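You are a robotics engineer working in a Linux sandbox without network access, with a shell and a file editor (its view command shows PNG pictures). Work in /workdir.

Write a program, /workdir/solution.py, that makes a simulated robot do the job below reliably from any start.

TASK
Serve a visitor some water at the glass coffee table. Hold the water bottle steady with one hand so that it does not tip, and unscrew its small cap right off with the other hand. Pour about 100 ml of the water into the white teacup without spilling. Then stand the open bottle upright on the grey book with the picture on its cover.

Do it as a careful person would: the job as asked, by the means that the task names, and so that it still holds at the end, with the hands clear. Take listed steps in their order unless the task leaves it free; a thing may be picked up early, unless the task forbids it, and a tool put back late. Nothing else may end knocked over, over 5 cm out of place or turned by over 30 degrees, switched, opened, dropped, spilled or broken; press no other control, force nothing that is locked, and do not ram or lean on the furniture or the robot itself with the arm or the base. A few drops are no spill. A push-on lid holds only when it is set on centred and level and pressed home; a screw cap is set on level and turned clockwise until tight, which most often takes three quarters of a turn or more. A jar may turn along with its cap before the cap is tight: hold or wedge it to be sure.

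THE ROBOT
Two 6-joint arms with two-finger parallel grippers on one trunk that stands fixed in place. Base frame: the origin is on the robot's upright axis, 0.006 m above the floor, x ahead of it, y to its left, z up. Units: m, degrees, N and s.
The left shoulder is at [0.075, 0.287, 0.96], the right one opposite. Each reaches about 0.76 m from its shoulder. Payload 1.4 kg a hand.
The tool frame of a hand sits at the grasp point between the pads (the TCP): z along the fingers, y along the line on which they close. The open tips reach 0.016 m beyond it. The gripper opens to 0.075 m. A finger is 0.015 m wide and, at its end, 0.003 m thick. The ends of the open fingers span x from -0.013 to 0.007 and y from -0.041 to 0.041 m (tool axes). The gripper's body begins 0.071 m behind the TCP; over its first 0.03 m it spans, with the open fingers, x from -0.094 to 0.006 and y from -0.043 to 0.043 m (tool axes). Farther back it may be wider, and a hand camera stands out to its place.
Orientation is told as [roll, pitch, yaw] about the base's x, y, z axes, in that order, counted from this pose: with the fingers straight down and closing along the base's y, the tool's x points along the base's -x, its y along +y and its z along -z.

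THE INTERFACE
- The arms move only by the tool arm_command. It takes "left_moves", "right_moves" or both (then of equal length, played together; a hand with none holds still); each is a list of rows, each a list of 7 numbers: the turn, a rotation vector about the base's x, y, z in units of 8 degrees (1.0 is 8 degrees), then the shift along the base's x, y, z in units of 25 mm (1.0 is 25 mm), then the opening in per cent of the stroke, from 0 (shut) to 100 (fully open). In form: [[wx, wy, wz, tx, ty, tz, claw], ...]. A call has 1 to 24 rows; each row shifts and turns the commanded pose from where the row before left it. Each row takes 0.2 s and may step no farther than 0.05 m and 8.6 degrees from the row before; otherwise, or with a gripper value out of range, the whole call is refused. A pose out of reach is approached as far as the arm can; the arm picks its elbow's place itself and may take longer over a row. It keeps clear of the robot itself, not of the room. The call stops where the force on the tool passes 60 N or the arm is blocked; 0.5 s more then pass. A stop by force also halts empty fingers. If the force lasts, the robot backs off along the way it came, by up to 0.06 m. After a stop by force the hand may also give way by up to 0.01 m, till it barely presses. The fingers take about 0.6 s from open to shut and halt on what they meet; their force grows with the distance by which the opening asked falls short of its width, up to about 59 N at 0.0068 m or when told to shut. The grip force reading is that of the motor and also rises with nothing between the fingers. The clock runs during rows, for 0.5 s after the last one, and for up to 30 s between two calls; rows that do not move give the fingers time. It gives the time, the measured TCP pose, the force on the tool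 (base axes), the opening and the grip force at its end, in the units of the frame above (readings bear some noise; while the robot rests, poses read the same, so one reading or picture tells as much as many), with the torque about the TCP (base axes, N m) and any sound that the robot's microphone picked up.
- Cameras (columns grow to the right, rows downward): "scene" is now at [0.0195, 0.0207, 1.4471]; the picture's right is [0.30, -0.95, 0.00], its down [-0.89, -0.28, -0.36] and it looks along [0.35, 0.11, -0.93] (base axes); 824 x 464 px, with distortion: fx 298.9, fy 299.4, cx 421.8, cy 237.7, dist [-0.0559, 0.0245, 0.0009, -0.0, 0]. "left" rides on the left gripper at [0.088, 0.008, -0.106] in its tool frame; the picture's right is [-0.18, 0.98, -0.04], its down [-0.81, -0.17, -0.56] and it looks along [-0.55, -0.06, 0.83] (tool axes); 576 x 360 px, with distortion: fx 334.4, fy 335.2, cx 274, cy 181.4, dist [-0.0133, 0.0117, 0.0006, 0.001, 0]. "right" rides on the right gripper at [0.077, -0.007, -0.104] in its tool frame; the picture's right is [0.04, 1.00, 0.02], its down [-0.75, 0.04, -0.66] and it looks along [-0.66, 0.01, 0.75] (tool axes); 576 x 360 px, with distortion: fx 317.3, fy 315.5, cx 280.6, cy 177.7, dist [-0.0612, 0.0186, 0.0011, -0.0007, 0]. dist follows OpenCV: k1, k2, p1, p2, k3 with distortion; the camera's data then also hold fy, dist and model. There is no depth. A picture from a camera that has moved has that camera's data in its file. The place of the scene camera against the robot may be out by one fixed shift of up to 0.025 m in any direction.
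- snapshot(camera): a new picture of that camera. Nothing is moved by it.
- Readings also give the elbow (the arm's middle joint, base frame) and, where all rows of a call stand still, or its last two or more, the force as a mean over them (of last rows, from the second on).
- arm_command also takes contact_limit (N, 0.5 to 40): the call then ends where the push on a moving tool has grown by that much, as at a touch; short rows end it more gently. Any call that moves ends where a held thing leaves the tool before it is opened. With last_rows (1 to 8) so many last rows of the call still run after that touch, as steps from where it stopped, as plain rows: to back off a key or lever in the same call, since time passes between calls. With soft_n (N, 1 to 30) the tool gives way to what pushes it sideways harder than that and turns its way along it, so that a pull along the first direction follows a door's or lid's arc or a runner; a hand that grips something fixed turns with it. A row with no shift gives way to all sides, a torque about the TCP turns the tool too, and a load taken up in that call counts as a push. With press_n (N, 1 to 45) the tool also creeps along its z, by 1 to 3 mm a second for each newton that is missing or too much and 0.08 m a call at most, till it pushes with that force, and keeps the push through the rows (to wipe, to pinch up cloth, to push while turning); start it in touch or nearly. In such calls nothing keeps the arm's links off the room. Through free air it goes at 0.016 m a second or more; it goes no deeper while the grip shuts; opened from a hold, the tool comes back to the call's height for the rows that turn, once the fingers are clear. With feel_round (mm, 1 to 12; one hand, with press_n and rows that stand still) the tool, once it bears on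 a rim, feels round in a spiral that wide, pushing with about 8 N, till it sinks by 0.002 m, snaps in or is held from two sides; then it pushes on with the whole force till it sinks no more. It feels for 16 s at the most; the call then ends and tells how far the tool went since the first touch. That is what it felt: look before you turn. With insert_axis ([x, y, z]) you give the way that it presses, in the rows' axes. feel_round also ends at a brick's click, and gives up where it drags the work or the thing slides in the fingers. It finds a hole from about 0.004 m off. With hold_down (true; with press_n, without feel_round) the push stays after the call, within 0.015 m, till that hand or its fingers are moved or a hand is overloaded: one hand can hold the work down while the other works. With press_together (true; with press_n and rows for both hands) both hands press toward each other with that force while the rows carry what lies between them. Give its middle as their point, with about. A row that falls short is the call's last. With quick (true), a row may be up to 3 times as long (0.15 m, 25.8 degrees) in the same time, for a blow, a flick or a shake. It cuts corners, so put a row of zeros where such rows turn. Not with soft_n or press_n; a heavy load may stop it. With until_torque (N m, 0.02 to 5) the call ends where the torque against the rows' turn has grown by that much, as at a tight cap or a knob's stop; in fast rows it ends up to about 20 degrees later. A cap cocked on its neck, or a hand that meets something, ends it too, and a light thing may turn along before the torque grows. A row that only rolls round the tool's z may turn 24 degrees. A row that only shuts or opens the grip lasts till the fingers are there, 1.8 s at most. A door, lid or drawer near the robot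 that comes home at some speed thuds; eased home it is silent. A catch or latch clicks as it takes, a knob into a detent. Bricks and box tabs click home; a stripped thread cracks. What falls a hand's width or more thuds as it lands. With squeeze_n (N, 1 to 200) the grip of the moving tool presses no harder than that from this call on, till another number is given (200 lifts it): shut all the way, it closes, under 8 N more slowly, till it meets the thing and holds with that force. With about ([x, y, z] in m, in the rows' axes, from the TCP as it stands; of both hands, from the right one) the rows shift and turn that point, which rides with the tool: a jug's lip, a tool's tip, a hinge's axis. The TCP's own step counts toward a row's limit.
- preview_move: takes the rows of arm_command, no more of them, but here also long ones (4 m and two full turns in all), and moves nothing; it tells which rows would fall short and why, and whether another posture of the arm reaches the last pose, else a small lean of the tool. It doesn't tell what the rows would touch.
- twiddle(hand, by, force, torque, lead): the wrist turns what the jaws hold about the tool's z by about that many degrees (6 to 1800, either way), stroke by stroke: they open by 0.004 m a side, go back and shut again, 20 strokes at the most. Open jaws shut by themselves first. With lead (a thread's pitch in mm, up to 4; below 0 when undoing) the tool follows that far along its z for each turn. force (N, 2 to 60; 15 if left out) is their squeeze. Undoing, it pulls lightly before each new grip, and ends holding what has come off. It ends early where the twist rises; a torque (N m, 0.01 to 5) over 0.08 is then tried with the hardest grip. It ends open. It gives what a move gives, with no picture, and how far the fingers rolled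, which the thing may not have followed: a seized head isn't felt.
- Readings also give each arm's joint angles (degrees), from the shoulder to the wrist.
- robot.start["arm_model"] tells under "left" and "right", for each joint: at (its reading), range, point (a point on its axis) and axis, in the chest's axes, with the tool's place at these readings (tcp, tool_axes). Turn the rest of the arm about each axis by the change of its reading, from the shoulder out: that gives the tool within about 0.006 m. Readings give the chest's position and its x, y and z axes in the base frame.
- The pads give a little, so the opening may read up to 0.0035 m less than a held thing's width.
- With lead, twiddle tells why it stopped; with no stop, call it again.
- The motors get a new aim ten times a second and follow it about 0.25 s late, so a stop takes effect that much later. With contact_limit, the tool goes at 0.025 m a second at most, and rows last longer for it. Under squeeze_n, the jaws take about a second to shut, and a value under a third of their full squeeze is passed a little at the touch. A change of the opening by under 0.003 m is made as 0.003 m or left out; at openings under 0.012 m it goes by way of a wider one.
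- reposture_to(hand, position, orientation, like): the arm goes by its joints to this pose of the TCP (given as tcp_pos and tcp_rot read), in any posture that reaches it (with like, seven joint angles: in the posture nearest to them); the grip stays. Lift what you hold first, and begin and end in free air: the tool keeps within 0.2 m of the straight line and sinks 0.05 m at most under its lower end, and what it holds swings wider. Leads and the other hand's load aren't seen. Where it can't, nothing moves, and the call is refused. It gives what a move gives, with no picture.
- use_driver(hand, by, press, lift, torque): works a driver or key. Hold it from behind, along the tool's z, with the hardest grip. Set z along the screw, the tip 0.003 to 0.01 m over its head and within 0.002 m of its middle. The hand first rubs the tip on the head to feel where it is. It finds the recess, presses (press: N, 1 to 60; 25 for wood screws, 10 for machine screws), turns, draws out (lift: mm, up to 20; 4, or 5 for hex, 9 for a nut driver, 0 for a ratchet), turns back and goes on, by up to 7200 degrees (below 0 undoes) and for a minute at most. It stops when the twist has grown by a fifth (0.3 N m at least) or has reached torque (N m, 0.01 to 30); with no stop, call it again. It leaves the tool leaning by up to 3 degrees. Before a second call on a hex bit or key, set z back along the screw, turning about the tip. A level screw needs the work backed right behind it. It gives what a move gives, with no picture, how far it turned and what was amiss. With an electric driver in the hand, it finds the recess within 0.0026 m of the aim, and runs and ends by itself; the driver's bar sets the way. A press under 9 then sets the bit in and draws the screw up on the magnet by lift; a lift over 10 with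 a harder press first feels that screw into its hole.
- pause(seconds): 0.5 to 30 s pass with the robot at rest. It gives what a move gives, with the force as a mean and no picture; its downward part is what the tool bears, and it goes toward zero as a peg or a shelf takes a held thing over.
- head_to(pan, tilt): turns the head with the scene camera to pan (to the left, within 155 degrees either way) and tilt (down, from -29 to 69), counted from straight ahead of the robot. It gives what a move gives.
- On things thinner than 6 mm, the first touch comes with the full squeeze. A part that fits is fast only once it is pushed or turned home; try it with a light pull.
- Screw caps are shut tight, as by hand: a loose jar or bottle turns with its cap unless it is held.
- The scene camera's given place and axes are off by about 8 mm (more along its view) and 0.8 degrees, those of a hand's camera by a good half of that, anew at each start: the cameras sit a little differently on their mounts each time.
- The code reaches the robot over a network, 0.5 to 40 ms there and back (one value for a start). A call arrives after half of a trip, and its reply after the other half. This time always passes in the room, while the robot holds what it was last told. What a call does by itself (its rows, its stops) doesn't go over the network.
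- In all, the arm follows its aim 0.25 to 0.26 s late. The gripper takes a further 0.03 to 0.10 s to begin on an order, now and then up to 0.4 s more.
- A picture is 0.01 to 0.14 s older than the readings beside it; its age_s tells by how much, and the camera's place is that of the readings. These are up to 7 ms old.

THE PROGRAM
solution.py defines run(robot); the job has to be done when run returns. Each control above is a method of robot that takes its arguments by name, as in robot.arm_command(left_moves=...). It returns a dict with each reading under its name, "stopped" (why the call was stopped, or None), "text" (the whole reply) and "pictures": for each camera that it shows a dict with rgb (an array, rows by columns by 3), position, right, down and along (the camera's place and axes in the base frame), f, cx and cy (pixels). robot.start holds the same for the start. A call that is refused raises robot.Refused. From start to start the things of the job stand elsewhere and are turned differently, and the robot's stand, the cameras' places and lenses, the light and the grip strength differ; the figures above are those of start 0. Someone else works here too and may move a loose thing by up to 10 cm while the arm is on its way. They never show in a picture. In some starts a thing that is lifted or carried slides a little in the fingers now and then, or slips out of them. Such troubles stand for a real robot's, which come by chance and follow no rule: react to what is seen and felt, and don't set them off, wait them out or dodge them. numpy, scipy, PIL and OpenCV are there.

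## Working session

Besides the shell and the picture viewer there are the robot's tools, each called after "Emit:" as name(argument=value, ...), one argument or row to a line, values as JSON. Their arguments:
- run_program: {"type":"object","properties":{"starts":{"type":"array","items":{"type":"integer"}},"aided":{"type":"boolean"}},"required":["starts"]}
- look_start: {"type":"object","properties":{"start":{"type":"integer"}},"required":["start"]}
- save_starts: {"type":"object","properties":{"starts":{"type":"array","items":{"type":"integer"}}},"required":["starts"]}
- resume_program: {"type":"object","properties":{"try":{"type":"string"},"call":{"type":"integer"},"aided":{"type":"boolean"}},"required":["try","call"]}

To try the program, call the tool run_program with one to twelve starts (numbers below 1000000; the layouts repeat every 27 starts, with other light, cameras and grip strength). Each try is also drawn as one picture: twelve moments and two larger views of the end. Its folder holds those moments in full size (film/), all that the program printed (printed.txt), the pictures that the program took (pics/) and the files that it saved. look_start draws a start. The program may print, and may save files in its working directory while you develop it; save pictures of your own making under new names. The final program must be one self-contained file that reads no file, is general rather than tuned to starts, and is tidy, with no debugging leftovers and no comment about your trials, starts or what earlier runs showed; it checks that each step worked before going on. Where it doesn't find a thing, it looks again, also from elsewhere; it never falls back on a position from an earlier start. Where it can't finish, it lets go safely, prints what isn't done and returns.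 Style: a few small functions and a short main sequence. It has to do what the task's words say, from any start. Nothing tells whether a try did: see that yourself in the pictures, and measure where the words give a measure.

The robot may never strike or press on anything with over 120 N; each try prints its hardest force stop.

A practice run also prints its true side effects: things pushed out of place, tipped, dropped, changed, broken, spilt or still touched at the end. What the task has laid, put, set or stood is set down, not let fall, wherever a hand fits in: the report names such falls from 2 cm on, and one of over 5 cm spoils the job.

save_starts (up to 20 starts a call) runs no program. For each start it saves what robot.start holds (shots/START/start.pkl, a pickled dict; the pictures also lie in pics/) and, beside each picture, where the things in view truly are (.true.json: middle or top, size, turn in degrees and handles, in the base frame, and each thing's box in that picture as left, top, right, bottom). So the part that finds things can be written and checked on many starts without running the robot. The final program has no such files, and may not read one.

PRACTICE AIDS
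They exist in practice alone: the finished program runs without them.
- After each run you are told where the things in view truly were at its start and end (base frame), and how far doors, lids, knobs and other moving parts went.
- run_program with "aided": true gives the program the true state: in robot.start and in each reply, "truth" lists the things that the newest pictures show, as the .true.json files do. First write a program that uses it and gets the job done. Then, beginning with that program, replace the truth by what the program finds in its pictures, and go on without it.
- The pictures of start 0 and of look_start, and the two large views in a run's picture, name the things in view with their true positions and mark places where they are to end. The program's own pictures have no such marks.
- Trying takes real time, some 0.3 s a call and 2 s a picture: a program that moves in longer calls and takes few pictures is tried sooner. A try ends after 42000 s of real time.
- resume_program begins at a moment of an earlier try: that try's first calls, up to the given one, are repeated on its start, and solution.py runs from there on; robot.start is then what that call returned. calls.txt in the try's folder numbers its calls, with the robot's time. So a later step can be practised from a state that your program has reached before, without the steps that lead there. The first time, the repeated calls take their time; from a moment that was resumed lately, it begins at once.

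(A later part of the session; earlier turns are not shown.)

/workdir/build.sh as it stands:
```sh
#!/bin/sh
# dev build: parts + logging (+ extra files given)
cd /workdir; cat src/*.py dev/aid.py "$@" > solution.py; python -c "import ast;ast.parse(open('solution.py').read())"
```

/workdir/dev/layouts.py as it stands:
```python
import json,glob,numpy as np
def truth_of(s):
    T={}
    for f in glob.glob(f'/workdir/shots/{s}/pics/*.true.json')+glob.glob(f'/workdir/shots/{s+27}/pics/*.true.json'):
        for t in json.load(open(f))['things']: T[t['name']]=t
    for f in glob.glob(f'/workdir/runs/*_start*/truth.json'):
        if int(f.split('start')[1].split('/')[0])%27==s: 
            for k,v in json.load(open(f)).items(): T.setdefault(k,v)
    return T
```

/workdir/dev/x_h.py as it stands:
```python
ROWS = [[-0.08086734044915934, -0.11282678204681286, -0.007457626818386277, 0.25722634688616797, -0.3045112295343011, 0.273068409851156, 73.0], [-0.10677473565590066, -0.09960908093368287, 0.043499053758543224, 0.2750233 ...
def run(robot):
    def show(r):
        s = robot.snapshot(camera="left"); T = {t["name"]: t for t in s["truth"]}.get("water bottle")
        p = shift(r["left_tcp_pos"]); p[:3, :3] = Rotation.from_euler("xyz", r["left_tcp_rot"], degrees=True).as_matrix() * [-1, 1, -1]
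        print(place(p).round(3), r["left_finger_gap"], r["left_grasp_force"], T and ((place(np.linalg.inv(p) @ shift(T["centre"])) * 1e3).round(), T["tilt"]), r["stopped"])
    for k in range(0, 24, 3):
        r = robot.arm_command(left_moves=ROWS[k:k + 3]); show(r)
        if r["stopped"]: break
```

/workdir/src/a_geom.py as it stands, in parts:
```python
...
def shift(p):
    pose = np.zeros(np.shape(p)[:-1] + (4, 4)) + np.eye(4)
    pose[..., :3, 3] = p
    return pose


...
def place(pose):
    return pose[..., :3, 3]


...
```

```bash
cd /workdir && cat src/c_see.py; cat lib.py
```

```text
# ---------------------------------------------------------------- finding things in pictures

def corners(*spans):
    return np.stack(np.meshgrid(*spans), -1).reshape(-1, 3)


# Convex parts of the robot that block a view: the shoulder plate, and (tool frame) a hand's body and open fingers.
PLATE = corners(np.linspace(-0.075, 0.165, 5), np.linspace(-0.415, 0.415, 15), 0.893)
HAND = [corners((-0.09, 0.012), (-0.06, 0.06), (-0.066, -0.11))] + [
    np.r_[corners((-0.005, 0.008), (0.035, 0.045), 0.019), corners((-0.07, 0.016), (0.035, 0.064), -0.058)] * [1, s, 1]
    for s in (1, -1)]


class View:
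    """A picture together with its camera, which is first moved by the pose given, and what blocks its view."""

    def __init__(self, picture, moved=np.eye(4), blocks=()):
        self.rgb = picture["rgb"].astype(np.float32)
        self.light, self.red = np.log(self.rgb.mean(-1) + 8), np.log(self.rgb[..., 0] + 8)
        self.tint = np.log((self.rgb[..., 1:].mean(-1) + 1) / (self.rgb[..., 0] + 1))
        self.ink = (self.rgb[..., 2] - 1.2 * self.rgb[..., 0]) / self.rgb.mean()  # high where it is dark blue
        u, _, vt = np.linalg.svd(np.array([picture[axis] for axis in ("right", "down", "along")], float).T)
        self.axes, self.position = moved[:3, :3] @ u @ vt, place(moved @ shift(picture["position"]))
        self.lens = np.array([[picture["f"], 0, picture["cx"]],
                              [0, picture.get("fy", picture["f"]), picture["cy"]], [0, 0, 1]], float)
        self.distortion = np.array(picture.get("dist", [0] * 5), float)
        self.clear = np.ones_like(self.light)
        for block in blocks:
            cv2.fillConvexPoly(self.clear, cv2.convexHull(np.int32(self.pixels(block))), 0)

    def pixels(self, points):
        v = (points - self.position) @ self.axes
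        x, y = (np.clip(v[..., k] / v[..., Z].clip(1e-3), -2, 2) for k in (X, Y))
        k1, k2, p1, p2, k3 = self.distortion
        r = x * x + y * y
        scale = 1 + r * (k1 + r * (k2 + r * k3)) + 2 * p1 * y + 2 * p2 * x
        return np.stack([x * scale + p2 * r, y * scale + p1 * r], -1) * self.lens.diagonal()[:2] + self.lens[:2, 2]

    def rays(self, pixels):
        flat = cv2.undistortPoints(np.array(pixels, float).reshape(-1, 1, 2), self.lens, self.distortion)[:, 0]
        rays = (vec(*flat.T, 1) @ self.axes.T).reshape(np.shape(pixels)[:-1] + (3,))
        return rays / length(rays)[..., None]

    def at_height(self, pixels, z):
        rays = self.rays(pixels)
        return self.position + rays * (z - self.position[Z]) / rays[..., Z:]

    def sample(self, image, points, outside=np.nan):
        """Values of an image at the points where it shows these places."""
        pixels = np.moveaxis(self.pixels(points), -1, 0)
        return ndimage.map_coordinates(image, pixels[::-1], order=1, cval=outside)

    def shows(self, spots):
        """How fully the picture shows each of these places with what is near it, from 0 to 1."""
        return self.sample(self.clear, spots[:, None] + ring(0.07, 0, 12), 0).mean(-1) ** 2


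def edges(image):
    """Direction of the steps in an image, as complex numbers no larger than 1."""
    x, y = (np.nan_to_num(ndimage.gaussian_filter(image, 1.2, order)) for order in [(1, 0), (0, 1)])
    return (x + 1j * y) / np.sqrt(x ** 2 + y ** 2 + 0.04 ** 2)


def ridges(image):
    """Doubled direction of the thin bright lines in an image, as complex numbers no larger than 1."""
    xx, xy, yy = (np.nan_to_num(ndimage.gaussian_filter(image, 1.2, order)) for order in [(2, 0), (1, 1), (0, 2)])
    bend = yy - xx - 2j * xy
    proud = np.nan_to_num(image - ndimage.grey_opening(np.nan_to_num(image), 7))
    return bend / np.hypot(abs(bend), 0.015) * proud / np.hypot(proud, 0.08) * (xx + yy < 0)


def match(view, image, feature, drawing, middle, reach, cell, size, yaws=(0,), scales=(1,), allowed=None, doubt=0):
    """Lay a drawing of a level thing over the picture, within reach of middle; gives its best pose, scale and fit.

    Parts of the drawing that fall where the view is blocked count as if they had the fit doubt.
    """
    steps_out = np.arange(-reach - size, reach + size, cell)
    points = middle + vec(steps_out[:, None], steps_out, 0)
    clear = view.sample(view.clear, points, 0) if doubt else 1
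    seen = feature(view.sample(image, points)) * clear
    layers = [(seen.real, np.real), (seen.imag, np.imag), ((1 - clear) * doubt, lambda drawn: abs(drawn) ** 2)]
    near = np.arange(-round(size / cell), round(size / cell) + 1) * cell
    found = []
    for yaw in yaws:
        open_to = (length(points - middle) <= reach) & (True if allowed is None else allowed(points, yaw))
        for scale in scales:
            local = vec(near[:, None], near, 0) @ turn(Z, yaw)[:3, :3] / scale
            drawn = feature(drawing(local[..., X], local[..., Y]).astype(np.float32))
            fit = sum(cv2.filter2D(np.float32(layer), -1, np.float32(part(drawn)), borderType=cv2.BORDER_CONSTANT)
                      for layer, part in layers if np.any(layer)) * open_to / (abs(drawn) ** 2).sum()
            found.append((shift(points.reshape(-1, 3)[fit.argmax()]) @ turn(Z, yaw), scale, fit.max()))
    return max(found, key=lambda one: one[2])


def inside(u, v, half):
    return np.minimum(half[0] - abs(u), half[1] - abs(v))


def over(pose, half, points):
    """How far inside a level rectangle the points lie."""
    return inside(*np.moveaxis((points - place(pose)) @ pose[:3, :2], -1, 0), half)


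def find_table(view):
    """The table shows as the bright frame round its glass, within the arms' reach and clear of the robot's trunk."""
    def frame(u, v):
        return 0.4 * np.exp(-((inside(u, v, TABLE_HALF) - 0.01) / 0.011) ** 2)
    return match(view, view.light, ridges, frame, vec(0.45, 0, TABLE_HEIGHT), 0.6, 0.006, 0.58, np.arange(0, 180, 1.5),
                 (0.97, 0.99, 1.01, 1.03), lambda points, yaw: over(turn(Z, yaw), TABLE_HALF, points) < -0.02, 0.2)


def cover(u, v):
    """The grey book shows as a light cover with a dark teal band, lying on a black book."""
    return ((inside(u, v, BOOK_HALF) / 0.005 + 0.5).clip(0, 1)
            - (inside(u, v + 0.062, (0.104, 0.0235)) / 0.005 + 0.5).clip(0, 1)) * 0.5


def find_book(view, table):
    """Pose and scale of the grey book's cover, and the fit, which also counts how teal its band is."""
    pose, scale, fit = match(view, view.red, edges, cover, place(table @ up(BOOKS_HEIGHT)), 0.45, 0.006, 0.2,
                             range(0, 360, 6), (0.93, 1, 1.07), lambda at, _: over(table, TABLE_HALF, at) > 0, 0.4)
    pairs = corners(np.linspace(-0.09, 0.09, 13), (-0.013, 0, 0.013), 0) + vec(0, [[-0.062], [-0.01]], 0)
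    pairs = place(pose @ shift(pairs * scale))
    band, beside = view.sample(view.tint, pairs[:, view.sample(view.clear, pairs, 0).min(0) > 0.9])
    return pose, scale, fit + np.median(np.r_[band - beside, np.zeros(4)])


def along_ring(view, pose, points, widths):
    """Pairs of points on a level ring and beside it, as the camera sees it; widths above zero lead outward."""
    eye = place(np.linalg.inv(pose) @ shift(view.position))
    ways = unit(np.cross(np.cross([0, 0, 1], points), eye - points))
    return np.array([points, points + ways * np.resize(widths, len(points))[:, None]])


def find_rim(view, guess, reach, tilts=(0, 0)):
    """Pose of the cup's rim, a thin ring that is brighter than what lies on either side of it, and the fit."""
    width = max(0.002, 1.5 * length(place(guess) - view.position) / view.lens[0, 0])
    pairs = along_ring(view, guess, ring(CUP_RADIUS, 0, 145), np.array([-1, 1, -1, 1, -1]) * width)
    return locate(view, 12 * ndimage.gaussian_filter(view.light, 0.6), pairs, guess, reach, tilts)


def find_cup(view, middle, reach, tilt=0):
    """Pose of the cup's rim within reach of middle, and the fit; the likeliest bright rings are tried in turn."""
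    tried, found = [], []
    for _ in range(3):
        pose, scale, _ = match(view, view.light, ridges,
                               lambda u, v: 0.4 * np.exp(-((np.hypot(u, v) - CUP_RADIUS) / 0.004) ** 2),
                               middle, reach, 0.0025, 0.06, scales=(0.9, 0.95, 1, 1.05, 1.1),
                               allowed=lambda points, _: np.all([length(points - one) > 0.02 for one in tried], 0))
        tried.append(place(pose))
        rim = find_rim(view, shift(view.position + (place(pose) - view.position) / scale), 0.02, [tilt] * 2)[0]
        found.append(find_rim(view, rim, 0.005, [tilt / 3] * 2))
        note("rim fit", round(found[-1][1], 2), place(rim))
        if found[-1][1] > 0.72:
            break
    return max(found, key=lambda one: one[1])


def find_shut_bottle(view, table):
    """Foot of the shut bottle, if in sight: its cap is a blue patch of the right width over the table."""
    for spot in blue_spots(view):
        cap = view.at_height(view.pixels(spot), table[Z, 3] + CAP_MIDDLE)
        if length(spot - cap) < 0.3 * length(cap - view.position) and over(table, TABLE_HALF, cap) > -0.02:
            return cap - [0, 0, CAP_MIDDLE]
    return None


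def find_open_bottle(view, guess, reach):
    """Foot of the open bottle, if in sight: the ring on its neck and the label's edges show as dark blue arcs."""
    arcs = np.r_[ring(0.015, NECK_RING, 24), ring(LABEL_RADIUS, 0.111, 24), ring(LABEL_RADIUS, 0.065, 24)]
    arcs = arcs[arcs[:, :2] @ (view.position - guess)[:2] > 0]
    feet = guess + vec(*np.mgrid[-reach:reach:0.002, -reach:reach:0.002].reshape(2, -1), 0)
    lines = np.tanh((view.ink - ndimage.median_filter(view.ink, 7)) / 0.04)
    fit = view.sample(lines, feet[:, None] + arcs, 0).mean(-1)
    note("open bottle", fit.max(), feet[fit.argmax()] - guess)
    return feet[fit.argmax()] if fit.max() > 0.45 else None


def find_eye_error(picture, hand):
    """How far a hand's camera sits from its given place (tool axes), judged by the open fingertips, and the fit."""
    def tip(side):
        def wedge(u, v):
            outside = np.max([u, side * v + 0.65 * u - 0.0017, 0.28 * u - side * v - 0.0017], 0)
            return (outside / 0.0005 + 0.5).clip(0, 1)
        return match(view, view.light, edges, wedge, vec(0, side * 0.04, 0), 0.02, 0.0003, 0.01)

    frame = shift([0.003, 0, 0.016]) @ turn(Y, -33)
    view = View(picture, np.linalg.inv(hand @ frame))
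    (one, _, fit), (two, _, other_fit) = tip(1), tip(-1)
    position = (view.position - place(one + two) / 2) * 0.0802 / length(place(one - two))
    error = frame[:3, :3] @ (position - view.position)
    return error, min(fit, other_fit) - (length(error) / 0.06) ** 2


def blueness(view):
    red, _, blue = np.moveaxis(view.rgb * (view.rgb.mean() / view.rgb.mean((0, 1))) ** 0.5, -1, 0)
    return (blue - red) / (blue + red + 12)


def ring(radius, z, count=72):
    angle = np.linspace(0, 2 * np.pi, count, endpoint=False)
    return vec(radius * np.cos(angle), radius * np.sin(angle), z)


def outline(view, pose, shape, angles):
    """Points on the outline of a convex shape and the ways out of it there, at angles from its side toward its top."""
    eye = place(np.linalg.inv(pose) @ shift(view.position))
    ray = shape.mean(0) - eye
    across = unit(np.cross(ray, [0, 0, 1]))
    ways = turn(Z, angles)[:, :2, X] @ [across, np.cross(across, unit(ray))]
    return shape[((shape - eye) @ ways.T / ((shape - eye) @ ray)[:, None]).argmax(0)], ways


def astride(points, ways):
    """Pairs of points that lie on either side of an edge, some close to it and some farther off."""
    return points + np.multiply.outer([-1, 1], ways * np.resize([0.0005, 0.001, 0.002], len(points))[:, None])


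def locate(view, image, pairs, guess, reach, tilts=(0, 0)):
    """Pose near guess at which the image falls from the first point of each pair to the second, and the fit."""
    def pose(x, y, z, roll, pitch):
        middle = pairs.mean((0, 1))
        return guess @ shift(middle + vec(x, y, z)) @ turn(X, roll) @ turn(Y, pitch) @ shift(-middle)

    def fit(*values):
        poses = pose(*values)
        high, low = view.sample(image, pairs @ poses[..., :3, :3].swapaxes(2, 3) + place(poses)[:, None]).swapaxes(0, 1)
        return np.nan_to_num((high - low) / np.hypot(high - low, 0.5)).mean(-1)

    values, score = best(fit, *np.outer([*np.broadcast_to(reach, 3), *tilts], [-1, 1]))
    return pose(*values), score


def blue_spots(view):
    """Where a thing as wide as the cap would have to be to show as each of the largest blue patches."""
    blue = blueness(view)
    labels, count = ndimage.label(ndimage.gaussian_filter(blue, 0.8) > 0.15)
    for label in np.argsort(-ndimage.sum(blue ** 2, labels, range(1, count + 1)))[:8] + 1:
        rays = view.rays(np.argwhere(labels == label)[:, ::-1])
        ray = unit(rays.mean(0))
        yield view.position + ray * 0.0315 / (np.ptp(rays @ unit(np.cross(ray, [0, 0, 1]))) + 0.004)


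def find_top(view, guess):
    """Rough place of the blue cap, or of the blue ring that it leaves on the neck, seen from nearby."""
    for spot in blue_spots(view):
        if length(spot - guess) < 0.075:
            return spot
    raise Trouble("the top of the bottle is not where it was")


def find_cap(view, guess):
    """Middle of the cap, from the outline of its top and sides."""
    guess = shift(find_top(view, guess) + [0, 0, 0.003])
    shape = np.r_[ring(0.0145, 0.0065), ring(0.0155, 0.005), ring(0.0157, 0), ring(0.0157, -0.006)]
    pairs = astride(*outline(view, guess, shape, np.linspace(-6, 186, 60)))
    pose, fit = locate(view, 6 * blueness(view).clip(0.05, 0.3), pairs, guess, 0.015)
    note("cap fit", fit, place(pose), place(pose - guess))
    if fit < 0.4:
        raise Trouble("the cap is not in sight")
    return place(pose)


def find_label(view, guess, reach):
    """Pose of the bottle, from the thin stripe and the band round its label, seen from the side."""
    eye = place(np.linalg.inv(guess) @ shift(view.position)) * [1, 1, 0]
    side = ring(LABEL_RADIUS, 0, 120)
    side = side[side @ eye > LABEL_RADIUS * (LABEL_RADIUS + 0.15 * length(eye))]
    band, stripe = side + [0, 0, 0.0625], side + [0, 0, 0.111]
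    ends = outline(view, guess, ring(LABEL_RADIUS, 0.064), [0, 180] * 9)
    pairs = np.concatenate([astride(band, vec(0, 0, -1)), astride(*ends),
                            [stripe, stripe + vec(0, 0, np.resize([0.002, -0.002], len(side)))]], 1)
    pose, fit = locate(view, view.ink, pairs, guess, reach, (7, 7))
    note("label fit", round(fit, 2), (place(up(-0.08) @ np.linalg.inv(guess) @ pose @ up(0.08)) * 1000).round(1), Rotation.from_matrix(guess[:3, :3].T @ pose[:3, :3]).as_rotvec(degrees=True).round(1)[:2])
    if fit < 0.33:
        raise Trouble("the bottle does not stand where it should")
    return pose


def label_marks(view, pose):
    """Pairs of light and dark points, spread over the print on the bottle's label, by which to know it again."""
    spots = np.mgrid[130:231:20, 67:106:7.5].reshape(2, -1, 1) + RANDOM.uniform(-1, 1, (2, 36, 200)) * [[[10]], [[3.5]]]
    angles, heights = np.stack([spots, spots + RANDOM.uniform(-1, 1, spots.shape) * [[[6]], [[3]]]], 1)
    pairs = place(turn(Z, angles) @ shift(vec(LABEL_RADIUS, 0, heights / 1000)))
    light, dark = view.sample(view.red, place(pose @ shift(pairs)), 0)
    contrast = light - dark
    return pairs[:, contrast >= np.maximum(np.sort(contrast)[:, -8:-7], np.quantile(contrast, 0.9))]


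def find_neck(view, guess, reach):
    """Pose of the open bottle, from the blue ring round its neck, and the fit."""
    pairs = along_ring(view, guess, ring(0.014, NECK_RING, 90), [0.0035, -0.0035])
    return locate(view, 10 * blueness(view), pairs, guess, reach)


def water_in(view, rim):
    """Millilitres in the cup: below the waterline its far wall looks bluer than above it."""
    depths = np.arange(0.057, 0.003, -0.0004)[:, None]
    radii = np.interp(depths, *CUP_INSIDE)
    wall, eye = ring(radii, -depths, 150), place(np.linalg.inv(rim) @ shift(view.position))
    mouth = wall + (eye - wall) * (depths / (eye[Z] + depths))[..., None]
    shown = (length(mouth) < 0.038) & (wall[..., :2] @ eye[:2] < 0)
    rows = shown.sum(1) > 12
    tint = np.nanmedian(np.where(shown, view.sample(view.tint, place(rim @ shift(wall))), np.nan)[rows], 1)
    rise = np.array([tint[max(0, k - 14):k].mean() - tint[k:k + 14].mean() for k in range(6, len(tint) - 6)])
    volumes = np.cumsum(np.pi * (radii - 0.0015) ** 2 * 400)[rows][6:-6]
    note("water", round(rise.max(), 3), round(volumes[rise.argmax()]))
    return np.average(volumes, weights=(rise - 0.75 * rise.max()).clip(0)) if rise.max() > 0.018 else 0
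import json,glob,sys,os,pickle,time
for _f in sorted(glob.glob('/workdir/src/*.py')): exec(compile(open(_f).read(),_f,'exec'))
exec(open('/workdir/dev/layouts.py').read())
np.set_printoptions(precision=4, suppress=True, linewidth=170)
def load(png):
    c=json.load(open(png[:-4]+'.json'));c['rgb']=cv2.imread(png)[:,:,::-1].copy();return c
def draw(im,v,P,sc,col=(0,255,0),r=1):
    for u in v.pixels(np.asarray(P,float).reshape(-1,3)):
        if np.all(np.abs(u)<5000): cv2.circle(im,tuple(((u+.5)*sc-.5).round().astype(int)),r,col,-1)
def big(v,sc): return cv2.resize(v.rgb[:,:,::-1].astype(np.uint8),None,fx=sc,fy=sc,interpolation=cv2.INTER_CUBIC)
def crop(im,uv,sc,w,h=None):
    h=h or w; return cv2.getRectSubPix(im,(w,h),tuple(float(round(x)) for x in (np.asarray(uv)+.5)*sc))
def tag(im,t): 
    im=np.ascontiguousarray(im); cv2.putText(im,str(t),(3,12),0,0.42,(0,255,255),1); return im
def grid(ims,cols,out='v/a.png'):
    ims=[i if i.ndim==3 else np.dstack([i]*3) for i in ims]
    H=max(i.shape[0] for i in ims);W=max(i.shape[1] for i in ims)
    M=np.zeros(((len(ims)+cols-1)//cols*H,cols*W,3),np.uint8)
    for k,i in enumerate(ims): M[k//cols*H:k//cols*H+i.shape[0],k%cols*W:k%cols*W+i.shape[1]]=np.clip(i,0,255)
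    cv2.imwrite(out,M)
def surveys():
    for d in sorted(glob.glob('runs/01[34]_*'),key=lambda d:int(d.split('start')[1])):
        s=int(d.split('start')[1]); yield s,d,truth_of(s%27)
def cupfoot(t): return np.array([t['centre'][0]-0.013*np.cos(np.radians(t['yaw'])),t['centre'][1]-0.013*np.sin(np.radians(t['yaw'])),t['foot_top_z'][0]])
def looks(d):
    """(log entry, View with eye correction, hand pose, png) of every snapshot in a run"""
    L=pickle.load(open(d+'/log.pkl','rb')); pics=[p for p in sorted(glob.glob(d+'/pics/*.png')) if not os.path.basename(p).startswith('000')]
    snaps=[(i+1,e) for i,e in enumerate(L) if e['call']=='snapshot']; out=[]
    for (i,e),p in zip(snaps,pics):
        c=load(p); e['i']=i; e['png']=p; e['T']={t['name']:t for t in e['reply'].get('truth',[])}
        if e['kw']['camera']=='scene': e['view']=View(c,shift(e['world']['scene_error']) if 'world' in e and e['world']['scene_error'] is not None else np.eye(4))
        else:
            e['gap']=([x['reply'][e['kw']['camera']+'_finger_gap'] for x in L[:i] if 'left_finger_gap' in x['reply']] or [0.075])[-1]
            later=[x for x in L[i:] if x.get('arm')==e['kw']['camera'] and x.get('eye') is not None]
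            eye=later[0]['eye'] if later else e['eye']
            e['view']=View(c,shift(e['pose'][:3,:3]@eye[0])) if eye is not None else View(c)
        out.append(e)
    return out
def read_pose(r,n):
    p=shift(r[n+'_tcp_pos']); p[:3,:3]=Rotation.from_euler('xyz',r[n+'_tcp_rot'],degrees=True).as_matrix()*[-1,1,-1]; return p
def dataset(pat='runs/0[12][0-9]_*'):
    """scene pictures and survey hand views with the true things; (name, view, truth, stack)"""
    for d in sorted(glob.glob(pat)):
        s=int(d.split('start')[1]); T0=truth_of(s%27)
        if d[5:8] in ('013','014'):
            for p in sorted(glob.glob(d+'/pics/*.png'))[5:]: yield p,View(load(p)),T0,['survey']
        elif os.path.exists(d+'/log.pkl') and int(d[5:8])>=17:
            for e in looks(d):
                if e['kw']['camera']=='scene' or 'survey' in e['stack']: yield e['png'],e['view'],{**T0,**e['T']},e['stack']
def watch(d):
    return [e for e in looks(d) if 'pour' in e['stack'] and e['kw']['camera']!='scene' and e['gap']>0.07 and not {'take','survey','let_go'}&set(e['stack'])]
def snaps(d):
    """lazy version of looks: entries with png and a function for the view"""
    L=pickle.load(open(d+'/log.pkl','rb')); pics=[p for p in sorted(glob.glob(d+'/pics/*.png')) if not os.path.basename(p).startswith('000')]; out=[]
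    for (i,e),p in zip([(i+1,e) for i,e in enumerate(L) if e['call']=='snapshot'],pics):
        e['i']=i; e['png']=p; e['cam']=e['kw']['camera']; e['T']={t['name']:t for t in e['reply'].get('truth',[])}; out.append(e)
    return out
def view_of(e):
    if e['cam']=='scene': return View(load(e['png']),shift(e['world']['scene_error']))
    return View(load(e['png']),shift(e['pose'][:3,:3]@e['eye'][0]) if e.get('eye') is not None else np.eye(4))
note=lambda *a:None
LAY=pickle.load(open('/workdir/dev/layouts.pkl','rb'))
def parked():
    """first parked scene picture of each start number"""
    seen={}
    for d in sorted(glob.glob('runs/0*')):
        s=int(d.split('start')[1])
        if int(d[5:8])<13 or s in seen: continue
        for p in sorted(glob.glob(d+'/pics/*scene.png'))[1:4]:
            c=json.load(open(p[:-4]+'.json'))
            if abs(np.degrees(np.arctan2(c['along'][1],c['along'][0]))+10)<12 and int(os.path.basename(p)[:3])<30: seen[s]=p; break
    return sorted(seen.items())
def yawof(p): return np.degrees(np.arctan2(p[1,0],p[0,0]))
def hand_of(c):
    """approximate hand pose from a hand picture's camera"""
    return c
def survey_views():
    out=[]
    for d in sorted(glob.glob('runs/0*')):
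        if int(d[5:8]) not in (13,14,21,25,26,38,40) and int(d[5:8])<61: continue
        s=int(d.split('start')[1])
        for p in sorted(glob.glob(d+'/pics/*t.png'))[4:]:
            c=json.load(open(p[:-4]+'.json'))
            if c['position'][2]>0.8 and c['along'][2]<-0.72 and (int(os.path.basename(p).split('_')[0])<125 or s in (76,125,130) and int(os.path.basename(p).split('_')[0])<260): out.append((s,p))
    return out
def hand_pose(p):
    """pose of the hand for a hand camera's picture, by the mount that the start shows"""
    d=p.split('/pics')[0]; name=p[:-4].split('_')[-1]
    cam=lambda f: (lambda v: np.r_[np.c_[v.axes,v.position],[[0,0,0,1]]])(View({**json.load(open(f)),'rgb':np.ones((2,2,3))}))
    c0=cam(f'{d}/pics/000_{name}.json'); h0=np.diag([-1.,1,-1,1])
    s=int(d.split('start')[1])
    logs=[l for l in glob.glob(f'runs/*_start{s}/log.pkl') if int(l[5:8]) in (17,21,25,26,28,29,38) or int(l[5:8])>60]
    if os.path.exists(f'shots/{s}/start.pkl'): h0=read_pose(pickle.load(open(f'shots/{s}/start.pkl','rb')),name)
    elif logs: h0=[e for e in pickle.load(open(logs[0],'rb')) if e.get('arm')==name][0]['pose']
    else: return None
    return cam(p[:-4]+'.json')@np.linalg.inv(c0)@h0
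def V(p):
    if 'scene' in p: return View(load(p),np.eye(4),[PLATE])
    h=hand_pose(p); return View(load(p),np.eye(4),[place(h@shift(b)) for b in HAND])
class _A: pass
def fake(k,bottle=None,cup=None):
    """a Job without a robot, at the true layout k"""
    L=LAY[k]; j=Job.__new__(Job); Layout.__init__(j); j.setbacks=0
    j.table=L['table'].copy(); j.book=L['book'].copy(); z=j.table[2,3]
    j.bottle=vec(*(bottle if bottle is not None else L['bottle'][:2]),z); j.cup=vec(*(cup if cup is not None else L['cup'][:2]),z)
    j.arms=[]
    for n,s in (('left',1),('right',-1)):
        a=_A(); a.name=n; a.side=s; a.offset=vec(0.01,0.011*s,0); a.goal=links(s,PARK)[2]; j.arms.append(a)
    j.arms[0].other,j.arms[1].other=j.arms[::-1]
    return j
```

```bash
cd /workdir && ls runs | tail -12; cat runs/070*/printed.txt; sed -n 500,530p runs/069_start137/calls.txt | cut -c1-150; tail -30 runs/069_start137/notes.txt | cut -c1-200; cat t44.py; cat dev/show.py
```

```text
064_start137
065_start137
066_start137
067_start137
068_start137
069_start11
069_start114
069_start117
069_start137
069_start141
069_start3
070_start137
[0.445 0.042 0.596] 0.056 9.8 (array([-33.,  -2.,  -7.]), 39) None
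[0.467 0.007 0.64 ] 0.0556 6.5 (array([-34.,  -1.,  -6.]), 38) None
[ 0.493 -0.035  0.703] 0.0544 0.0 (array([646., 203., 537.]), 90) stopped in row 3 (left hand): the held thing left the tool; the commanded pose is now the measured one
500 520.9 s snapshot
501 521.3 s preview_move
502 522.4 s arm_command
503 522.4 s snapshot
504 522.7 s preview_move
505 523.9 s arm_command
506 523.9 s snapshot
507 524.2 s preview_move
508 525.3 s arm_command
509 525.3 s snapshot
510 525.4 s preview_move
511 527.3 s arm_command
512 530.8 s pause
513 530.8 s snapshot
514 530.8 s preview_move
515 532.0 s arm_command
516 532.0 s preview_move
517 534.1 s arm_command
518 534.1 s preview_move
519 539.4 s arm_command
520 539.4 s preview_move
521 541.7 s arm_command
522 541.7 s snapshot
523 544.2 s preview_move
524 547.7 s arm_command
525 547.7 s preview_move
526 548.8 s arm_command
527 550.8 s arm_command
528 550.8 s preview_move
529 553.3 s arm_command
530 554.2 s preview_move
678 open bottle 0.2565 [-0.12   0.034  0.   ]
678 plan look there 1.0726 [ 26.8205  90.       0.42   169.6845]
681 open bottle 0.0 [-0.14 -0.14  0.  ]
681 plan look there 1.0692 [-180.       82.5973    0.42   -176.545 ]
684 open bottle 0.1925 [-0.098 -0.116  0.   ]
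684 plan look there 1.0714 [ 71.0044  87.3994   0.42   173.8941]
687 open bottle 0.0 [-0.14 -0.14  0.  ]
687 plan look there 1.067 [-179.0482   77.6517    0.42   -176.9948]
690 open bottle 0.172 [-0.124 -0.118  0.   ]
690 plan look there 1.0726 [-67.0718  90.       0.42   -79.2119]
693 open bottle 0.1777 [-0.044 -0.134  0.   ]
693 plan look there 1.0726 [-180.       90.        0.42   -171.0494]
696 open bottle 0.0 [-0.14 -0.14  0.  ]
696 plan look there 1.0726 [ 37.3964  90.       0.42   180.    ]
699 open bottle 0.0 [-0.14 -0.14  0.  ]
699 plan look there 1.0726 [124.5043  90.       0.42   125.4181]
702 open bottle 0.2305 [-0.052 -0.062  0.   ]
702 plan look there 1.0694 [ 15.75    83.06     0.4204 124.3648]
705 open bottle 0.259 [-0.018 -0.128  0.   ]
705 plan look there 1.0726 [ 123.0954   90.        0.42   -180.    ]
710 open bottle 0.0 [-0.14 -0.14  0.  ]
710 plan look there 1.0726 [-105.5551   90.        0.42    -59.8519]
715 open bottle 0.3301 [-0.14  0.03  0.  ]
715 plan look there 1.0726 [ -46.1998   90.        0.42   -144.5078]
720 open bottle 0.2031 [-0.01  -0.128  0.   ]
720 plan look there 1.0726 [-180.       90.        0.42      7.4018]
725 open bottle 0.0 [-0.14 -0.14  0.  ]
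725 plan look there 1.0726 [-138.7563   90.        0.42    179.6063]
730 open bottle 0.0779 [-0.128 -0.14   0.   ]
730 TROUBLE standing the bottle on the book not in sight: the bottle
import pickle,sys,glob
for d in sys.argv[1:]:
    L=pickle.load(open(d+'/log.pkl','rb')); last=None; o=[]
    for i,e in enumerate(L):
        r=e['reply']
        if 'left_finger_gap' not in r: continue
        now=[r[n+k] for n in ('left','right') for k in ('_finger_gap','_grasp_force')]
        if last is None or max(abs(now[0]-last[0]),abs(now[2]-last[2]))>0.0007 or max(abs(now[1]-last[1]),abs(now[3]-last[3]))>3 or r['stopped']:
            s=[x for x in e['stack'] if x not in('send','follow','line','fingers','travel')][0]
            o.append(f"{i+1}:{s[:7]} "+",".join('-' if now[k]>0.066 else f"{now[k]*1e3:.1f}/{now[k+1]:.0f}" for k in (0,2))+('!' if r['stopped'] else '')); last=now
    print(d,'; '.join(o))
exec(open('/workdir/lib.py').read())
L=pickle.load(open(sys.argv[1]+'/log.pkl','rb')); a,b=(int(sys.argv[2]),int(sys.argv[3])) if len(sys.argv)>2 else (1,len(L))
for i in range(a,min(b,len(L))+1):
    e=L[i-1]; T={t['name']:t for t in e['reply'].get('truth',[])}; o=f"{i} {'/'.join(e['stack'][:3][::-1])} t{e['reply'].get('clock','')}"
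    if 'arm' in e and e['call']=='arm_command':
        n=e['arm']; sd=1 if n=='left' else -1; r=e['reply']; p=shift(r[n+'_tcp_pos']); p[:3,:3]=Rotation.from_euler('xyz',r[n+'_tcp_rot'],degrees=True).as_matrix()*[-1,1,-1]
        o+=f" {n[0]} err{(place(p-e['goal'])*1000).round(0).astype(int)} dq{(joints(sd,p)-joints(sd,e['goal'])).round(1)} gap{r[n+'_finger_gap']}"
    if 'water bottle' in T: t=T['water bottle']; o+=f" B{t['centre']} t{t['tilt']} y{t['yaw']:.0f}"
    if 'lid' in T and 'unscrew' in e['stack']: o+=f" L{T['lid']['centre'][2]} y{T['lid']['yaw']:.0f}"
    print(o.replace('  ',' '))
```

```bash
cd /workdir && python t44.py runs/069_start137 | cut -c1-220 | head -70; cat t45.py; python t45.py 62 | cut -c1-250
```

```text
runs/069_start137 4:park -,-; 23:reach_f -,-; 32:pinch_c -,30.4/29; 65:leave_c -,-; 69:park -,-; 89:grip 55.6/10,-; 90:width -,-; 93:width 62.4/3,-; 94:width -,-; 97:width 60.8/2,-; 98:width -,-; 101:width 59.6/3,-; 102:
exec(open('lib.py').read())
for d in sorted(glob.glob('runs/0*')):
    n=int(d[5:8])
    if not os.path.exists(d+'/log.pkl') or n<17 or n<int(sys.argv[1]): continue
    L=pickle.load(open(d+'/log.pkl','rb')); o=[]; cap=None
    for i,e in enumerate(L):
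        if e['call']=='arm_command' and 'fingers' in e['stack'] and 'pinch_cap' in e['stack'] and cap is None: cap=e['reply'][e['arm']+'_finger_gap']
        if e['call']=='arm_command' and 'fingers' in e['stack'] and e['stack'][e['stack'].index('fingers')+1] in('take','grip'):
            a=e['arm']; r=e['reply']; s=f"{a[0]}{e['kw'][a+'_moves'][0][6]:.0f},{e['kw'].get('squeeze_n')}:{r[a+'_finger_gap']*1e3:.1f}/{r[a+'_grasp_force']:.0f}"
            T=[t for x in L[i:i+3] for t in x['reply'].get('truth',[]) if t['name']=='water bottle']
            if T: s+=f"(y{(T[0]['yaw']-yaw_of(read_pose(r,a)))%180:.0f} s{T[0]['size'][0]*1e3:.0f})"
            o.append(s)
    if o: print(d[5:],cap,' '.join(o))
062_start135 0.0304 l73,25:60.5/22 r73,14:61.7/9 r73,25:59.9/22
062_start136 0.0308 l73,25:57.4/19 l73,25:57.2/22 r73,14:58.5/12 r73,25:57.0/20
062_start137 0.0304 l73,25:52.8/48 l73,14:54.4/3 l63,12:50.0/10 r73,14:54.4/2 r63,12:51.2/9
062_start142 0.0301 r73,25:61.4/23
062_start143 0.0304 r73,25:59.6/22 l73,25:58.1/22 r73,14:60.3/12 r73,25:58.5/23
062_start144 0.0307 r73,25:58.0/22 r73,25:58.5/22
062_start149 0.0304 r73,25:57.9/21 r73,25:58.3/21
062_start152 0.0306 r73,25:59.0/21 r73,25:59.2/22
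062_start157 0.0306 r73,25:56.8/20 r73,25:57.4/22
062_start158 0.0307 r73,25:58.4/21 l73,25:56.9/19 r73,14:60.1/11 r73,25:58.0/22
062_start160 0.031 r73,25:56.3/12 l73,25:56.0/11 r73,14:56.3/10
069_start11 0.0304 l73,14:55.7/10(y46 s64) l73,14:58.5/8(y35 s64) l73,25:56.3/15(y35 s64) l73,14:57.0/13(y39 s64) r73,14:57.2/10(y60 s64) r73,25:55.9/14(y60 s64)
069_start114 0.0308 l73,14:59.2/13(y78 s64) l73,25:57.8/20(y78 s64) l73,14:59.6/9(y73 s64) l73,25:57.6/20(y73 s64)
069_start117 0.0308 r73,14:55.9/10(y13 s64) r73,14:57.0/11(y4 s64) r73,14:57.0/11(y3 s64)
069_start137 0.0304 l73,14:55.6/10(y144 s64) l73,14:56.8/9(y157 s64) l73,14:56.4/11(y148 s64)
069_start141 0.0302 l73,14:58.8/12(y107 s64) l73,25:57.3/21(y107 s64)
069_start3 0.0301 l73,14:57.6/9(y144 s64) l73,14:57.9/11(y156 s64) l73,25:56.3/18(y156 s64) r73,14:58.9/9(y97 s64) r73,25:56.0/16(y97 s64)
```

```bash
cd /workdir && python - <<'P'
s=open('dev/x_h.py').read()
i=s.index('def run')
open('dev/x_rows.py','w').write(s[:i])
open('dev/x_i.py','w').write('''
def run(robot):
    def show(r):
        s = robot.snapshot(camera="left"); T = {t["name"]: t for t in s["truth"]}.get("water bottle")
        p = shift(r["left_tcp_pos"]); p[:3, :3] = Rotation.from_euler("xyz", r["left_tcp_rot"], degrees=True).as_matrix() * [-1, 1, -1]
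        print(r["clock"], place(p).round(3), p[2,:3].round(2), r["left_finger_gap"], r["left_grasp_force"], T and ((place(np.linalg.inv(p) @ shift(T["centre"])) * 1e3).round(), T["tilt"], T["yaw"], T["size"]), r["stopped"])
    for k in range(0, 10):
        for _ in range(2):
            r = robot.arm_command(left_moves=[[x / 2 for x in ROWS[k][:6]] + [73]]); show(r)
            if r["stopped"]: return
''')
P
./build.sh dev/x_rows.py dev/x_i.py
```

```text
(no output)
```

Emit:
resume_program(
  try="069_start137",
  call=523,
  aided=true,
)

```text
start 137: the program ran to its end; ended at 559 s after 40 calls; force stops 0; side effects: water bottle is still touched; picture: runs/071_start137/film.png
truly, at the start (base frame, m): water bottle middle [0.286, -0.32, 0.512], turned -156.0 degrees; teacup middle [0.353, 0.0, 0.437], turned 111.0 degrees; lid middle [0.286, -0.32, 0.616], turned -156.0 degrees
truly, at the end (base frame, m): water bottle middle [0.462, -0.053, 0.726], turned -142.0 degrees; teacup middle [0.353, 0.0, 0.437], turned 111.0 degrees; grey design book middle [0.061, -0.542, 0.461], turned 39.0 degrees
.9 [0.426 0.065 0.569] [-0.54  0.2  -0.82] 0.056 9.8 (array([-35.,  -1.,  -7.]), 40, -156.0, [0.064, 0.064, 0.213]) None
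545.6 [0.43  0.062 0.571] [-0.54  0.21 -0.82] 0.056 9.6 (array([-34.,  -0.,  -7.]), 40, -156.0, [0.064, 0.064, 0.213]) None
546.5 [0.436 0.057 0.577] [-0.54  0.22 -0.81] 0.056 9.3 (array([-33.,  -1.,  -8.]), 40, -155.0, [0.064, 0.064, 0.213]) None
547.3 [0.438 0.054 0.581] [-0.54  0.23 -0.81] 0.056 9.6 (array([-34.,  -0.,  -8.]), 40, -155.0, [0.064, 0.064, 0.213]) None
548.0 [0.441 0.049 0.588] [-0.54  0.23 -0.81] 0.056 9.6 (array([-34.,  -1.,  -8.]), 40, -154.0, [0.064, 0.064, 0.213]) None
548.8 [0.446 0.042 0.595] [-0.54  0.24 -0.8 ] 0.056 9.7 (array([-34.,  -0.,  -7.]), 39, -153.0, [0.064, 0.064, 0.213]) None
549.5 [0.45  0.036 0.603] [-0.54  0.26 -0.8 ] 0.056 9.2 (array([-34.,  -1.,  -7.]), 39, -152.0, [0.064, 0.064, 0.213]) None
550.3 [0.454 0.03  0.61 ] [-0.55  0.27 -0.79] 0.056 9.6 (array([-34.,  -1.,  -8.]), 39, -151.0, [0.064, 0.064, 0.213]) None
551.0 [0.457 0.025 0.616] [-0.55  0.28 -0.78] 0.056 9.8 (array([-34.,  -1.,  -8.]), 39, -150.0, [0.064, 0.064, 0.213]) None
551.9 [0.46  0.02  0.623] [-0.56  0.28 -0.78] 0.056 9.1 (array([-34.,  -0.,  -8.]), 39, -150.0, [0.064, 0.064, 0.213]) None
552.6 [0.464 0.013 0.633] [-0.56  0.3  -0.77] 0.056 10.0 (array([-34.,  -2.,  -7.]), 38, -149.0, [0.064, 0.064, 0.213]) None
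553.3 [0.465 0.008 0.638] [-0.57  0.3  -0.76] 0.056 9.3 (array([-35.,  -1.,  -8.]), 38, -148.0, [0.064, 0.064, 0.213]) None
554.0 [0.467 0.003 0.646] [-0.58  0.31 -0.76] 0.056 9.7 (array([-34.,  -2.,  -8.]), 38, -147.0, [0.064, 0.064, 0.213]) None
554.8 [ 0.47  -0.002  0.653] [-0.58  0.32 -0.75] 0.056 9.6 (array([-34.,  -1.,  -7.]), 38, -147.0, [0.064, 0.064, 0.213]) None
555.5 [ 0.473 -0.009  0.661] [-0.58  0.33 -0.74] 0.056 9.5 (array([-34.,  -2.,  -8.]), 38, -146.0, [0.064, 0.064, 0.213]) None
556.2 [ 0.474 -0.016  0.668] [-0.59  0.33 -0.74] 0.056 9.9 (array([-34.,  -2.,  -7.]), 37, -145.0, [0.064, 0.064, 0.213]) None
556.9 [ 0.477 -0.021  0.676] [-0.59  0.35 -0.73] 0.056 9.5 (array([-35.,  -1.,  -8.]), 37, -144.0, [0.064, 0.064, 0.213]) None
557.7 [ 0.477 -0.027  0.684] [-0.6   0.35 -0.72] 0.056 10.2 (array([-34.,  -2.,  -7.]), 37, -144.0, [0.064, 0.064, 0.213]) None
558.4 [ 0.479 -0.031  0.691] [-0.61  0.35 -0.71] 0.056 9.6 (array([-35.,  -2.,  -8.]), 36, -143.0, [0.064, 0.064, 0.213]) None
559.1 [ 0.481 -0.037  0.7  ] [-0.61  0.36 -0.7 ] 0.056 9.6 (array([-35.,  -2.,  -7.]), 36, -142.0, [0.064, 0.064, 0.213]) None
```

```bash
cd /workdir && grep -n '!!\|TROUBLE\|hold\|slipped' runs/069_start137/notes.txt | cut -c1-260 | head -30; python dev/show.py runs/069_start137 515 527; grep -h 'left the tool' runs/*/notes.txt | cut -c1-140; grep -l 'left the tool' runs/*/notes.txt;  grep -c 'slipped' runs/06[29]*/notes.txt runs/040*/notes.txt
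```

```text
23:101 !! None ['the left forearm leant on something, up to 4 N']
28:119 TROUBLE opening the bottle there is no way to reach the cap
29:120 hold 0.77 [0.5] [0.5]
80:353 hold 0.82 [0.4] [1.5]
81:358 hold 0.74 [1.5] [1.5]
215:522 hold 0.64 [2.8] [1.5]
217:524 !! stopped in row 10 (left hand): the held thing left the tool; the commanded pose is now the measured one ['heard: thud, thud', 'stopped in row 10 (left hand): the held thing left the tool; the commanded pose is now the measured one']
218:524 TROUBLE standing the bottle on the book the left arm was stopped: stopped in row 10 (left hand): the held thing left the tool; the commanded pose is now the measured one
223:539 TROUBLE standing the bottle on the book the top of the bottle is not where it was
255:594 TROUBLE standing the bottle on the book not in sight: the bottle
260:604 TROUBLE standing the bottle on the book the top of the bottle is not where it was
292:665 TROUBLE standing the bottle on the book not in sight: the bottle
297:673 TROUBLE standing the bottle on the book the top of the bottle is not where it was
329:730 TROUBLE standing the bottle on the book not in sight: the bottle
515 line/follow/send t532.0 l err[-2 0 -5] dq[ 0.1 0.9 -2.1 3.1 0.1 -0.8] gap0.056 B[0.428, 0.064, 0.517] t61 y-166
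516 line/follow/send t B[0.428, 0.064, 0.517] t61 y-166
517 line/follow/send t534.1 l err[-4 1 -6] dq[ 0.1 1.3 -2.1 3.3 -0. -1.8] gap0.056 B[0.406, 0.047, 0.589] t40 y-157
518 travel/follow/send t B[0.406, 0.047, 0.589] t40 y-157
519 travel/follow/send t539.4 r err[ 219  96 -113] dq[ 29.1 12.3 -0.7  6.  -3.1 -25.8] gap0.0752 B[0.407, 0.047, 0.59] t40 y-157
520 travel/follow/send t B[0.407, 0.047, 0.59] t40 y-157
521 travel/follow/send t541.7 r err[ 2 1 -2] dq[ 0.3 0.  0.3 -0.3 0.1 0.2] gap0.0752 B[0.407, 0.047, 0.59] t40 y-157
522 pour/check_hold/look t B[0.407, 0.047, 0.59] t40 y-157
523 travel/follow/send t B[0.407, 0.047, 0.59] t40 y-157
524 travel/follow/send t547.7 l err[232 41 183] dq[-18.8 -38.3 -13.3 81.2  0.7 -61.1] gap0.0556 B[0.698, 0.279, 0.034] t90 y-49
525 travel/follow/send t B[0.698, 0.28, 0.034] t90 y-49
526 travel/follow/send t548.8 r err[ 1 0 -1] dq[ 0.1 -0.  0.2 -0.1 0.2 0.1] gap0.0752 B[0.679, 0.302, 0.033] t90 y-48
527 let_go/fingers/send t550.8 l err[0 0 0] dq[ 0. -0.  0.  0.1 0.1 0.1] gap0.0748 B[0.679, 0.302, 0.033] t90 y-48
66 !! stopped in row 17 (right hand): the held thing left the tool; the commanded pose is now the measured one ['stopped in row 17 (right ha
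81 !! stopped in row 5 (left hand): the held thing left the tool; the commanded pose is now the measured one ['stopped in row 5 (left hand):
118 !! stopped in row 9 (right hand): the held thing left the tool; the commanded pose is now the measured one ['stopped in row 9 (right han
118 TROUBLE opening the bottle the right arm was stopped: stopped in row 9 (right hand): the held thing left the tool; the commanded pose is
451 !! stopped in row 2 (right hand): the held thing left the tool; the commanded pose is now the measured one ['stopped in row 2 (right han
451 TROUBLE standing the bottle on the book the right arm was stopped: stopped in row 2 (right hand): the held thing left the tool; the comm
4 !! stopped in row 2 (right hand): the held thing left the tool; the commanded pose is now the measured one ['stopped in row 2 (right hand)
7 !! stopped in row 3 (right hand): the held thing left the tool; the commanded pose is now the measured one ['stopped in row 3 (right hand)
11 !! stopped in row 2 (right hand): the held thing left the tool; the commanded pose is now the measured one ['stopped in row 2 (right hand
15 !! stopped in row 4 (right hand): the held thing left the tool; the commanded pose is now the measured one ['stopped in row 4 (right hand
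1 !! stopped in row 2 (right hand): the held thing left the tool; the commanded pose is now the measured one ['stopped in row 2 (right hand)
97 !! stopped in row 4 (left hand): the held thing left the tool; the commanded pose is now the measured one ['stopped in row 4 (left hand):
477 !! stopped in row 4 (right hand): the held thing left the tool; the commanded pose is now the measured one ['stopped in row 4 (right han
34 !! stopped in row 4 (left hand): the held thing left the tool; the commanded pose is now the measured one ['stopped in row 4 (left hand):
524 !! stopped in row 10 (left hand): the held thing left the tool; the commanded pose is now the measured one ['heard: thud, thud', 'stoppe
524 TROUBLE standing the bottle on the book the left arm was stopped: stopped in row 10 (left hand): the held thing left the tool; the comma
runs/018_start16/notes.txt
runs/021_start16/notes.txt
runs/024_start1/notes.txt
runs/029_start11/notes.txt
runs/030_start11/notes.txt
runs/031_start11/notes.txt
runs/062_start137/notes.txt
runs/069_start11/notes.txt
runs/069_start137/notes.txt
runs/062_start135/notes.txt:0
runs/062_start136/notes.txt:0
runs/062_start137/notes.txt:3
runs/062_start141/notes.txt:0
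runs/062_start142/notes.txt:0
runs/062_start143/notes.txt:3
runs/062_start144/notes.txt:0
runs/062_start149/notes.txt:0
runs/062_start152/notes.txt:0
runs/062_start157/notes.txt:1
runs/062_start158/notes.txt:0
runs/062_start160/notes.txt:3
runs/069_start11/notes.txt:0
runs/069_start114/notes.txt:1
runs/069_start117/notes.txt:1
runs/069_start137/notes.txt:0
runs/069_start141/notes.txt:1
runs/069_start3/notes.txt:1grep: runs/040*/notes.txt: No such file or directory
```

```bash
cd /workdir && cat > dev/x_i.py <<'P'

def run(robot):
    def show(r):
        s = robot.snapshot(camera="left"); T = {t["name"]: t for t in s["truth"]}.get("water bottle")
        p = shift(r["left_tcp_pos"]); p[:3, :3] = Rotation.from_euler("xyz", r["left_tcp_rot"], degrees=True).as_matrix() * [-1, 1, -1]
        print(r["clock"], place(p).round(3), r["left_finger_gap"], r["left_grasp_force"], T and ((place(np.linalg.inv(p) @ shift(T["centre"])) * 1e3).round(), T["tilt"], T["yaw"]), r["stopped"])
    show(robot.arm_command(left_moves=[[0] * 6 + [68]] * 4, squeeze_n=13))
    for k in range(0, 24, 12):
        r = robot.arm_command(left_moves=[x[:6] + [68] for x in ROWS[k:k + 12]]); show(r)
        if r["stopped"]: return
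P
./build.sh dev/x_rows.py dev/x_i.py
```

```text
(no output)
```

Emit:
resume_program(
  try="069_start137",
  call=523,
  aided=true,
)

```text
start 137: the program ran to its end; ended at 552 s after 6 calls; force stops 0; side effects: water bottle is still touched; picture: runs/072_start137/film.png
truly, at the start (base frame, m): water bottle middle [0.286, -0.32, 0.512], turned -156.0 degrees; teacup middle [0.353, 0.0, 0.437], turned 111.0 degrees; lid middle [0.286, -0.32, 0.616], turned -156.0 degrees
truly, at the end (base frame, m): water bottle middle [0.4, -0.192, 0.78], turned -135.0 degrees; teacup middle [0.353, 0.0, 0.437], turned 111.0 degrees; grey design book middle [0.061, -0.542, 0.461], turned 39.0 degrees; lid middle [0.384, -0.396, 0.412], turned 38.0 degrees
545.5 [0.424 0.066 0.566] 0.056 9.5 (array([-35.,  -1.,  -7.]), 40, -157.0) None
548.4 [ 0.484 -0.062  0.732] 0.056 9.3 (array([-35.,  -2.,  -7.]), 35, -139.0) None
551.9 [ 0.412 -0.185  0.748] 0.0552 10.2 (array([-35.,  -2.,  -6.]), 16, -135.0) None
```

```bash
cd /workdir && cat > dev/x_i.py <<'P'

def run(robot):
    def show(r):
        s = robot.snapshot(camera="left"); T = {t["name"]: t for t in s["truth"]}.get("water bottle")
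        p = shift(r["left_tcp_pos"]); p[:3, :3] = Rotation.from_euler("xyz", r["left_tcp_rot"], degrees=True).as_matrix() * [-1, 1, -1]
        print(r["clock"], place(p).round(3), r["left_finger_gap"], r["left_grasp_force"], T and ((place(np.linalg.inv(p) @ shift(T["centre"])) * 1e3).round(), T["tilt"], T["yaw"]), r["stopped"])
    back = [[-v for v in x[:6]] + [73] for x in ROWS[::-1]]
    for claw, sq, n in [(68, 13, 2), (73, 14, 2)]:
        show(robot.arm_command(left_moves=[[0] * 6 + [claw]] * 4, squeeze_n=sq))
        for rows in [ROWS[:12], ROWS[12:], back[:12], back[12:]] * n:
            r = robot.arm_command(left_moves=[x[:6] + [claw] for x in rows]); show(r)
            if r["stopped"]: return
P
./build.sh dev/x_rows.py dev/x_i.py
```

```text
(no output)
```

Emit:
resume_program(
  try="069_start137",
  call=523,
  aided=true,
)

```text
start 137: the program ran to its end; ended at 594 s after 36 calls; force stops 0; side effects: water bottle tipped; spilled 209 ml or g; water bottle was dropped, not set down; something was spilt; picture: runs/073_start137/film.png
truly, at the start (base frame, m): water bottle middle [0.286, -0.32, 0.512], turned -156.0 degrees; teacup middle [0.353, 0.0, 0.437], turned 111.0 degrees; lid middle [0.286, -0.32, 0.616], turned -156.0 degrees
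truly, at the end (base frame, m): water bottle middle [0.48, 0.247, 0.035], turned 110.0 degrees; teacup middle [0.353, 0.0, 0.437], turned 111.0 degrees; grey design book middle [0.061, -0.542, 0.461], turned 39.0 degrees
545.5 [0.424 0.066 0.566] 0.056 9.5 (array([-35.,  -1.,  -7.]), 40, -157.0) None
549.0 [ 0.483 -0.061  0.731] 0.0552 11.2 (array([-35.,  -2.,  -6.]), 35, -143.0) None
551.9 [ 0.413 -0.186  0.749] 0.0548 9.8 (array([-34.,  -1.,  -4.]), 16, -138.0) None
554.8 [ 0.489 -0.07   0.751] 0.0548 9.5 (array([-35.,  -2.,  -4.]), 35, -146.0) None
557.7 [0.432 0.061 0.579] 0.0548 9.5 (array([-32.,  -0.,  -4.]), 39, -163.0) None
560.7 [ 0.483 -0.061  0.731] 0.0548 9.5 (array([-29.,  -2.,  -2.]), 33, -147.0) None
563.6 [ 0.412 -0.186  0.747] 0.0548 9.5 (array([-31.,  -2.,  -1.]), 16, -138.0) None
566.5 [ 0.488 -0.071  0.752] 0.0548 9.7 (array([-28.,  -1.,   2.]), 33, -146.0) None
569.4 [0.432 0.06  0.579] 0.0548 9.9 (array([-19.,  -1.,   6.]), 32, -161.0) None
570.8 [0.44  0.056 0.582] 0.056 0.1 (array([ 442., -188.,  324.]), 90, 110.0) None
573.7 [ 0.499 -0.074  0.757] 0.056 0.1 (array([ 621., -449.,  192.]), 90, 110.0) None
576.6 [ 0.426 -0.2    0.783] 0.056 0.1 (array([ 804., -274., -202.]), 90, 110.0) None
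579.6 [ 0.503 -0.085  0.779] 0.056 0.0 (array([ 632., -488.,  167.]), 90, 110.0) None
582.6 [0.448 0.05  0.592] 0.056 0.0 (array([ 449., -215.,  319.]), 90, 110.0) None
585.5 [ 0.498 -0.074  0.757] 0.056 0.1 (array([ 621., -448.,  195.]), 90, 110.0) None
588.4 [ 0.425 -0.2    0.782] 0.056 0.1 (array([ 803., -274., -202.]), 90, 110.0) None
591.4 [ 0.502 -0.084  0.779] 0.056 0.1 (array([ 632., -485.,  167.]), 90, 110.0) None
594.3 [0.446 0.051 0.589] 0.056 0.0 (array([ 450., -208.,  318.]), 90, 110.0) None
```

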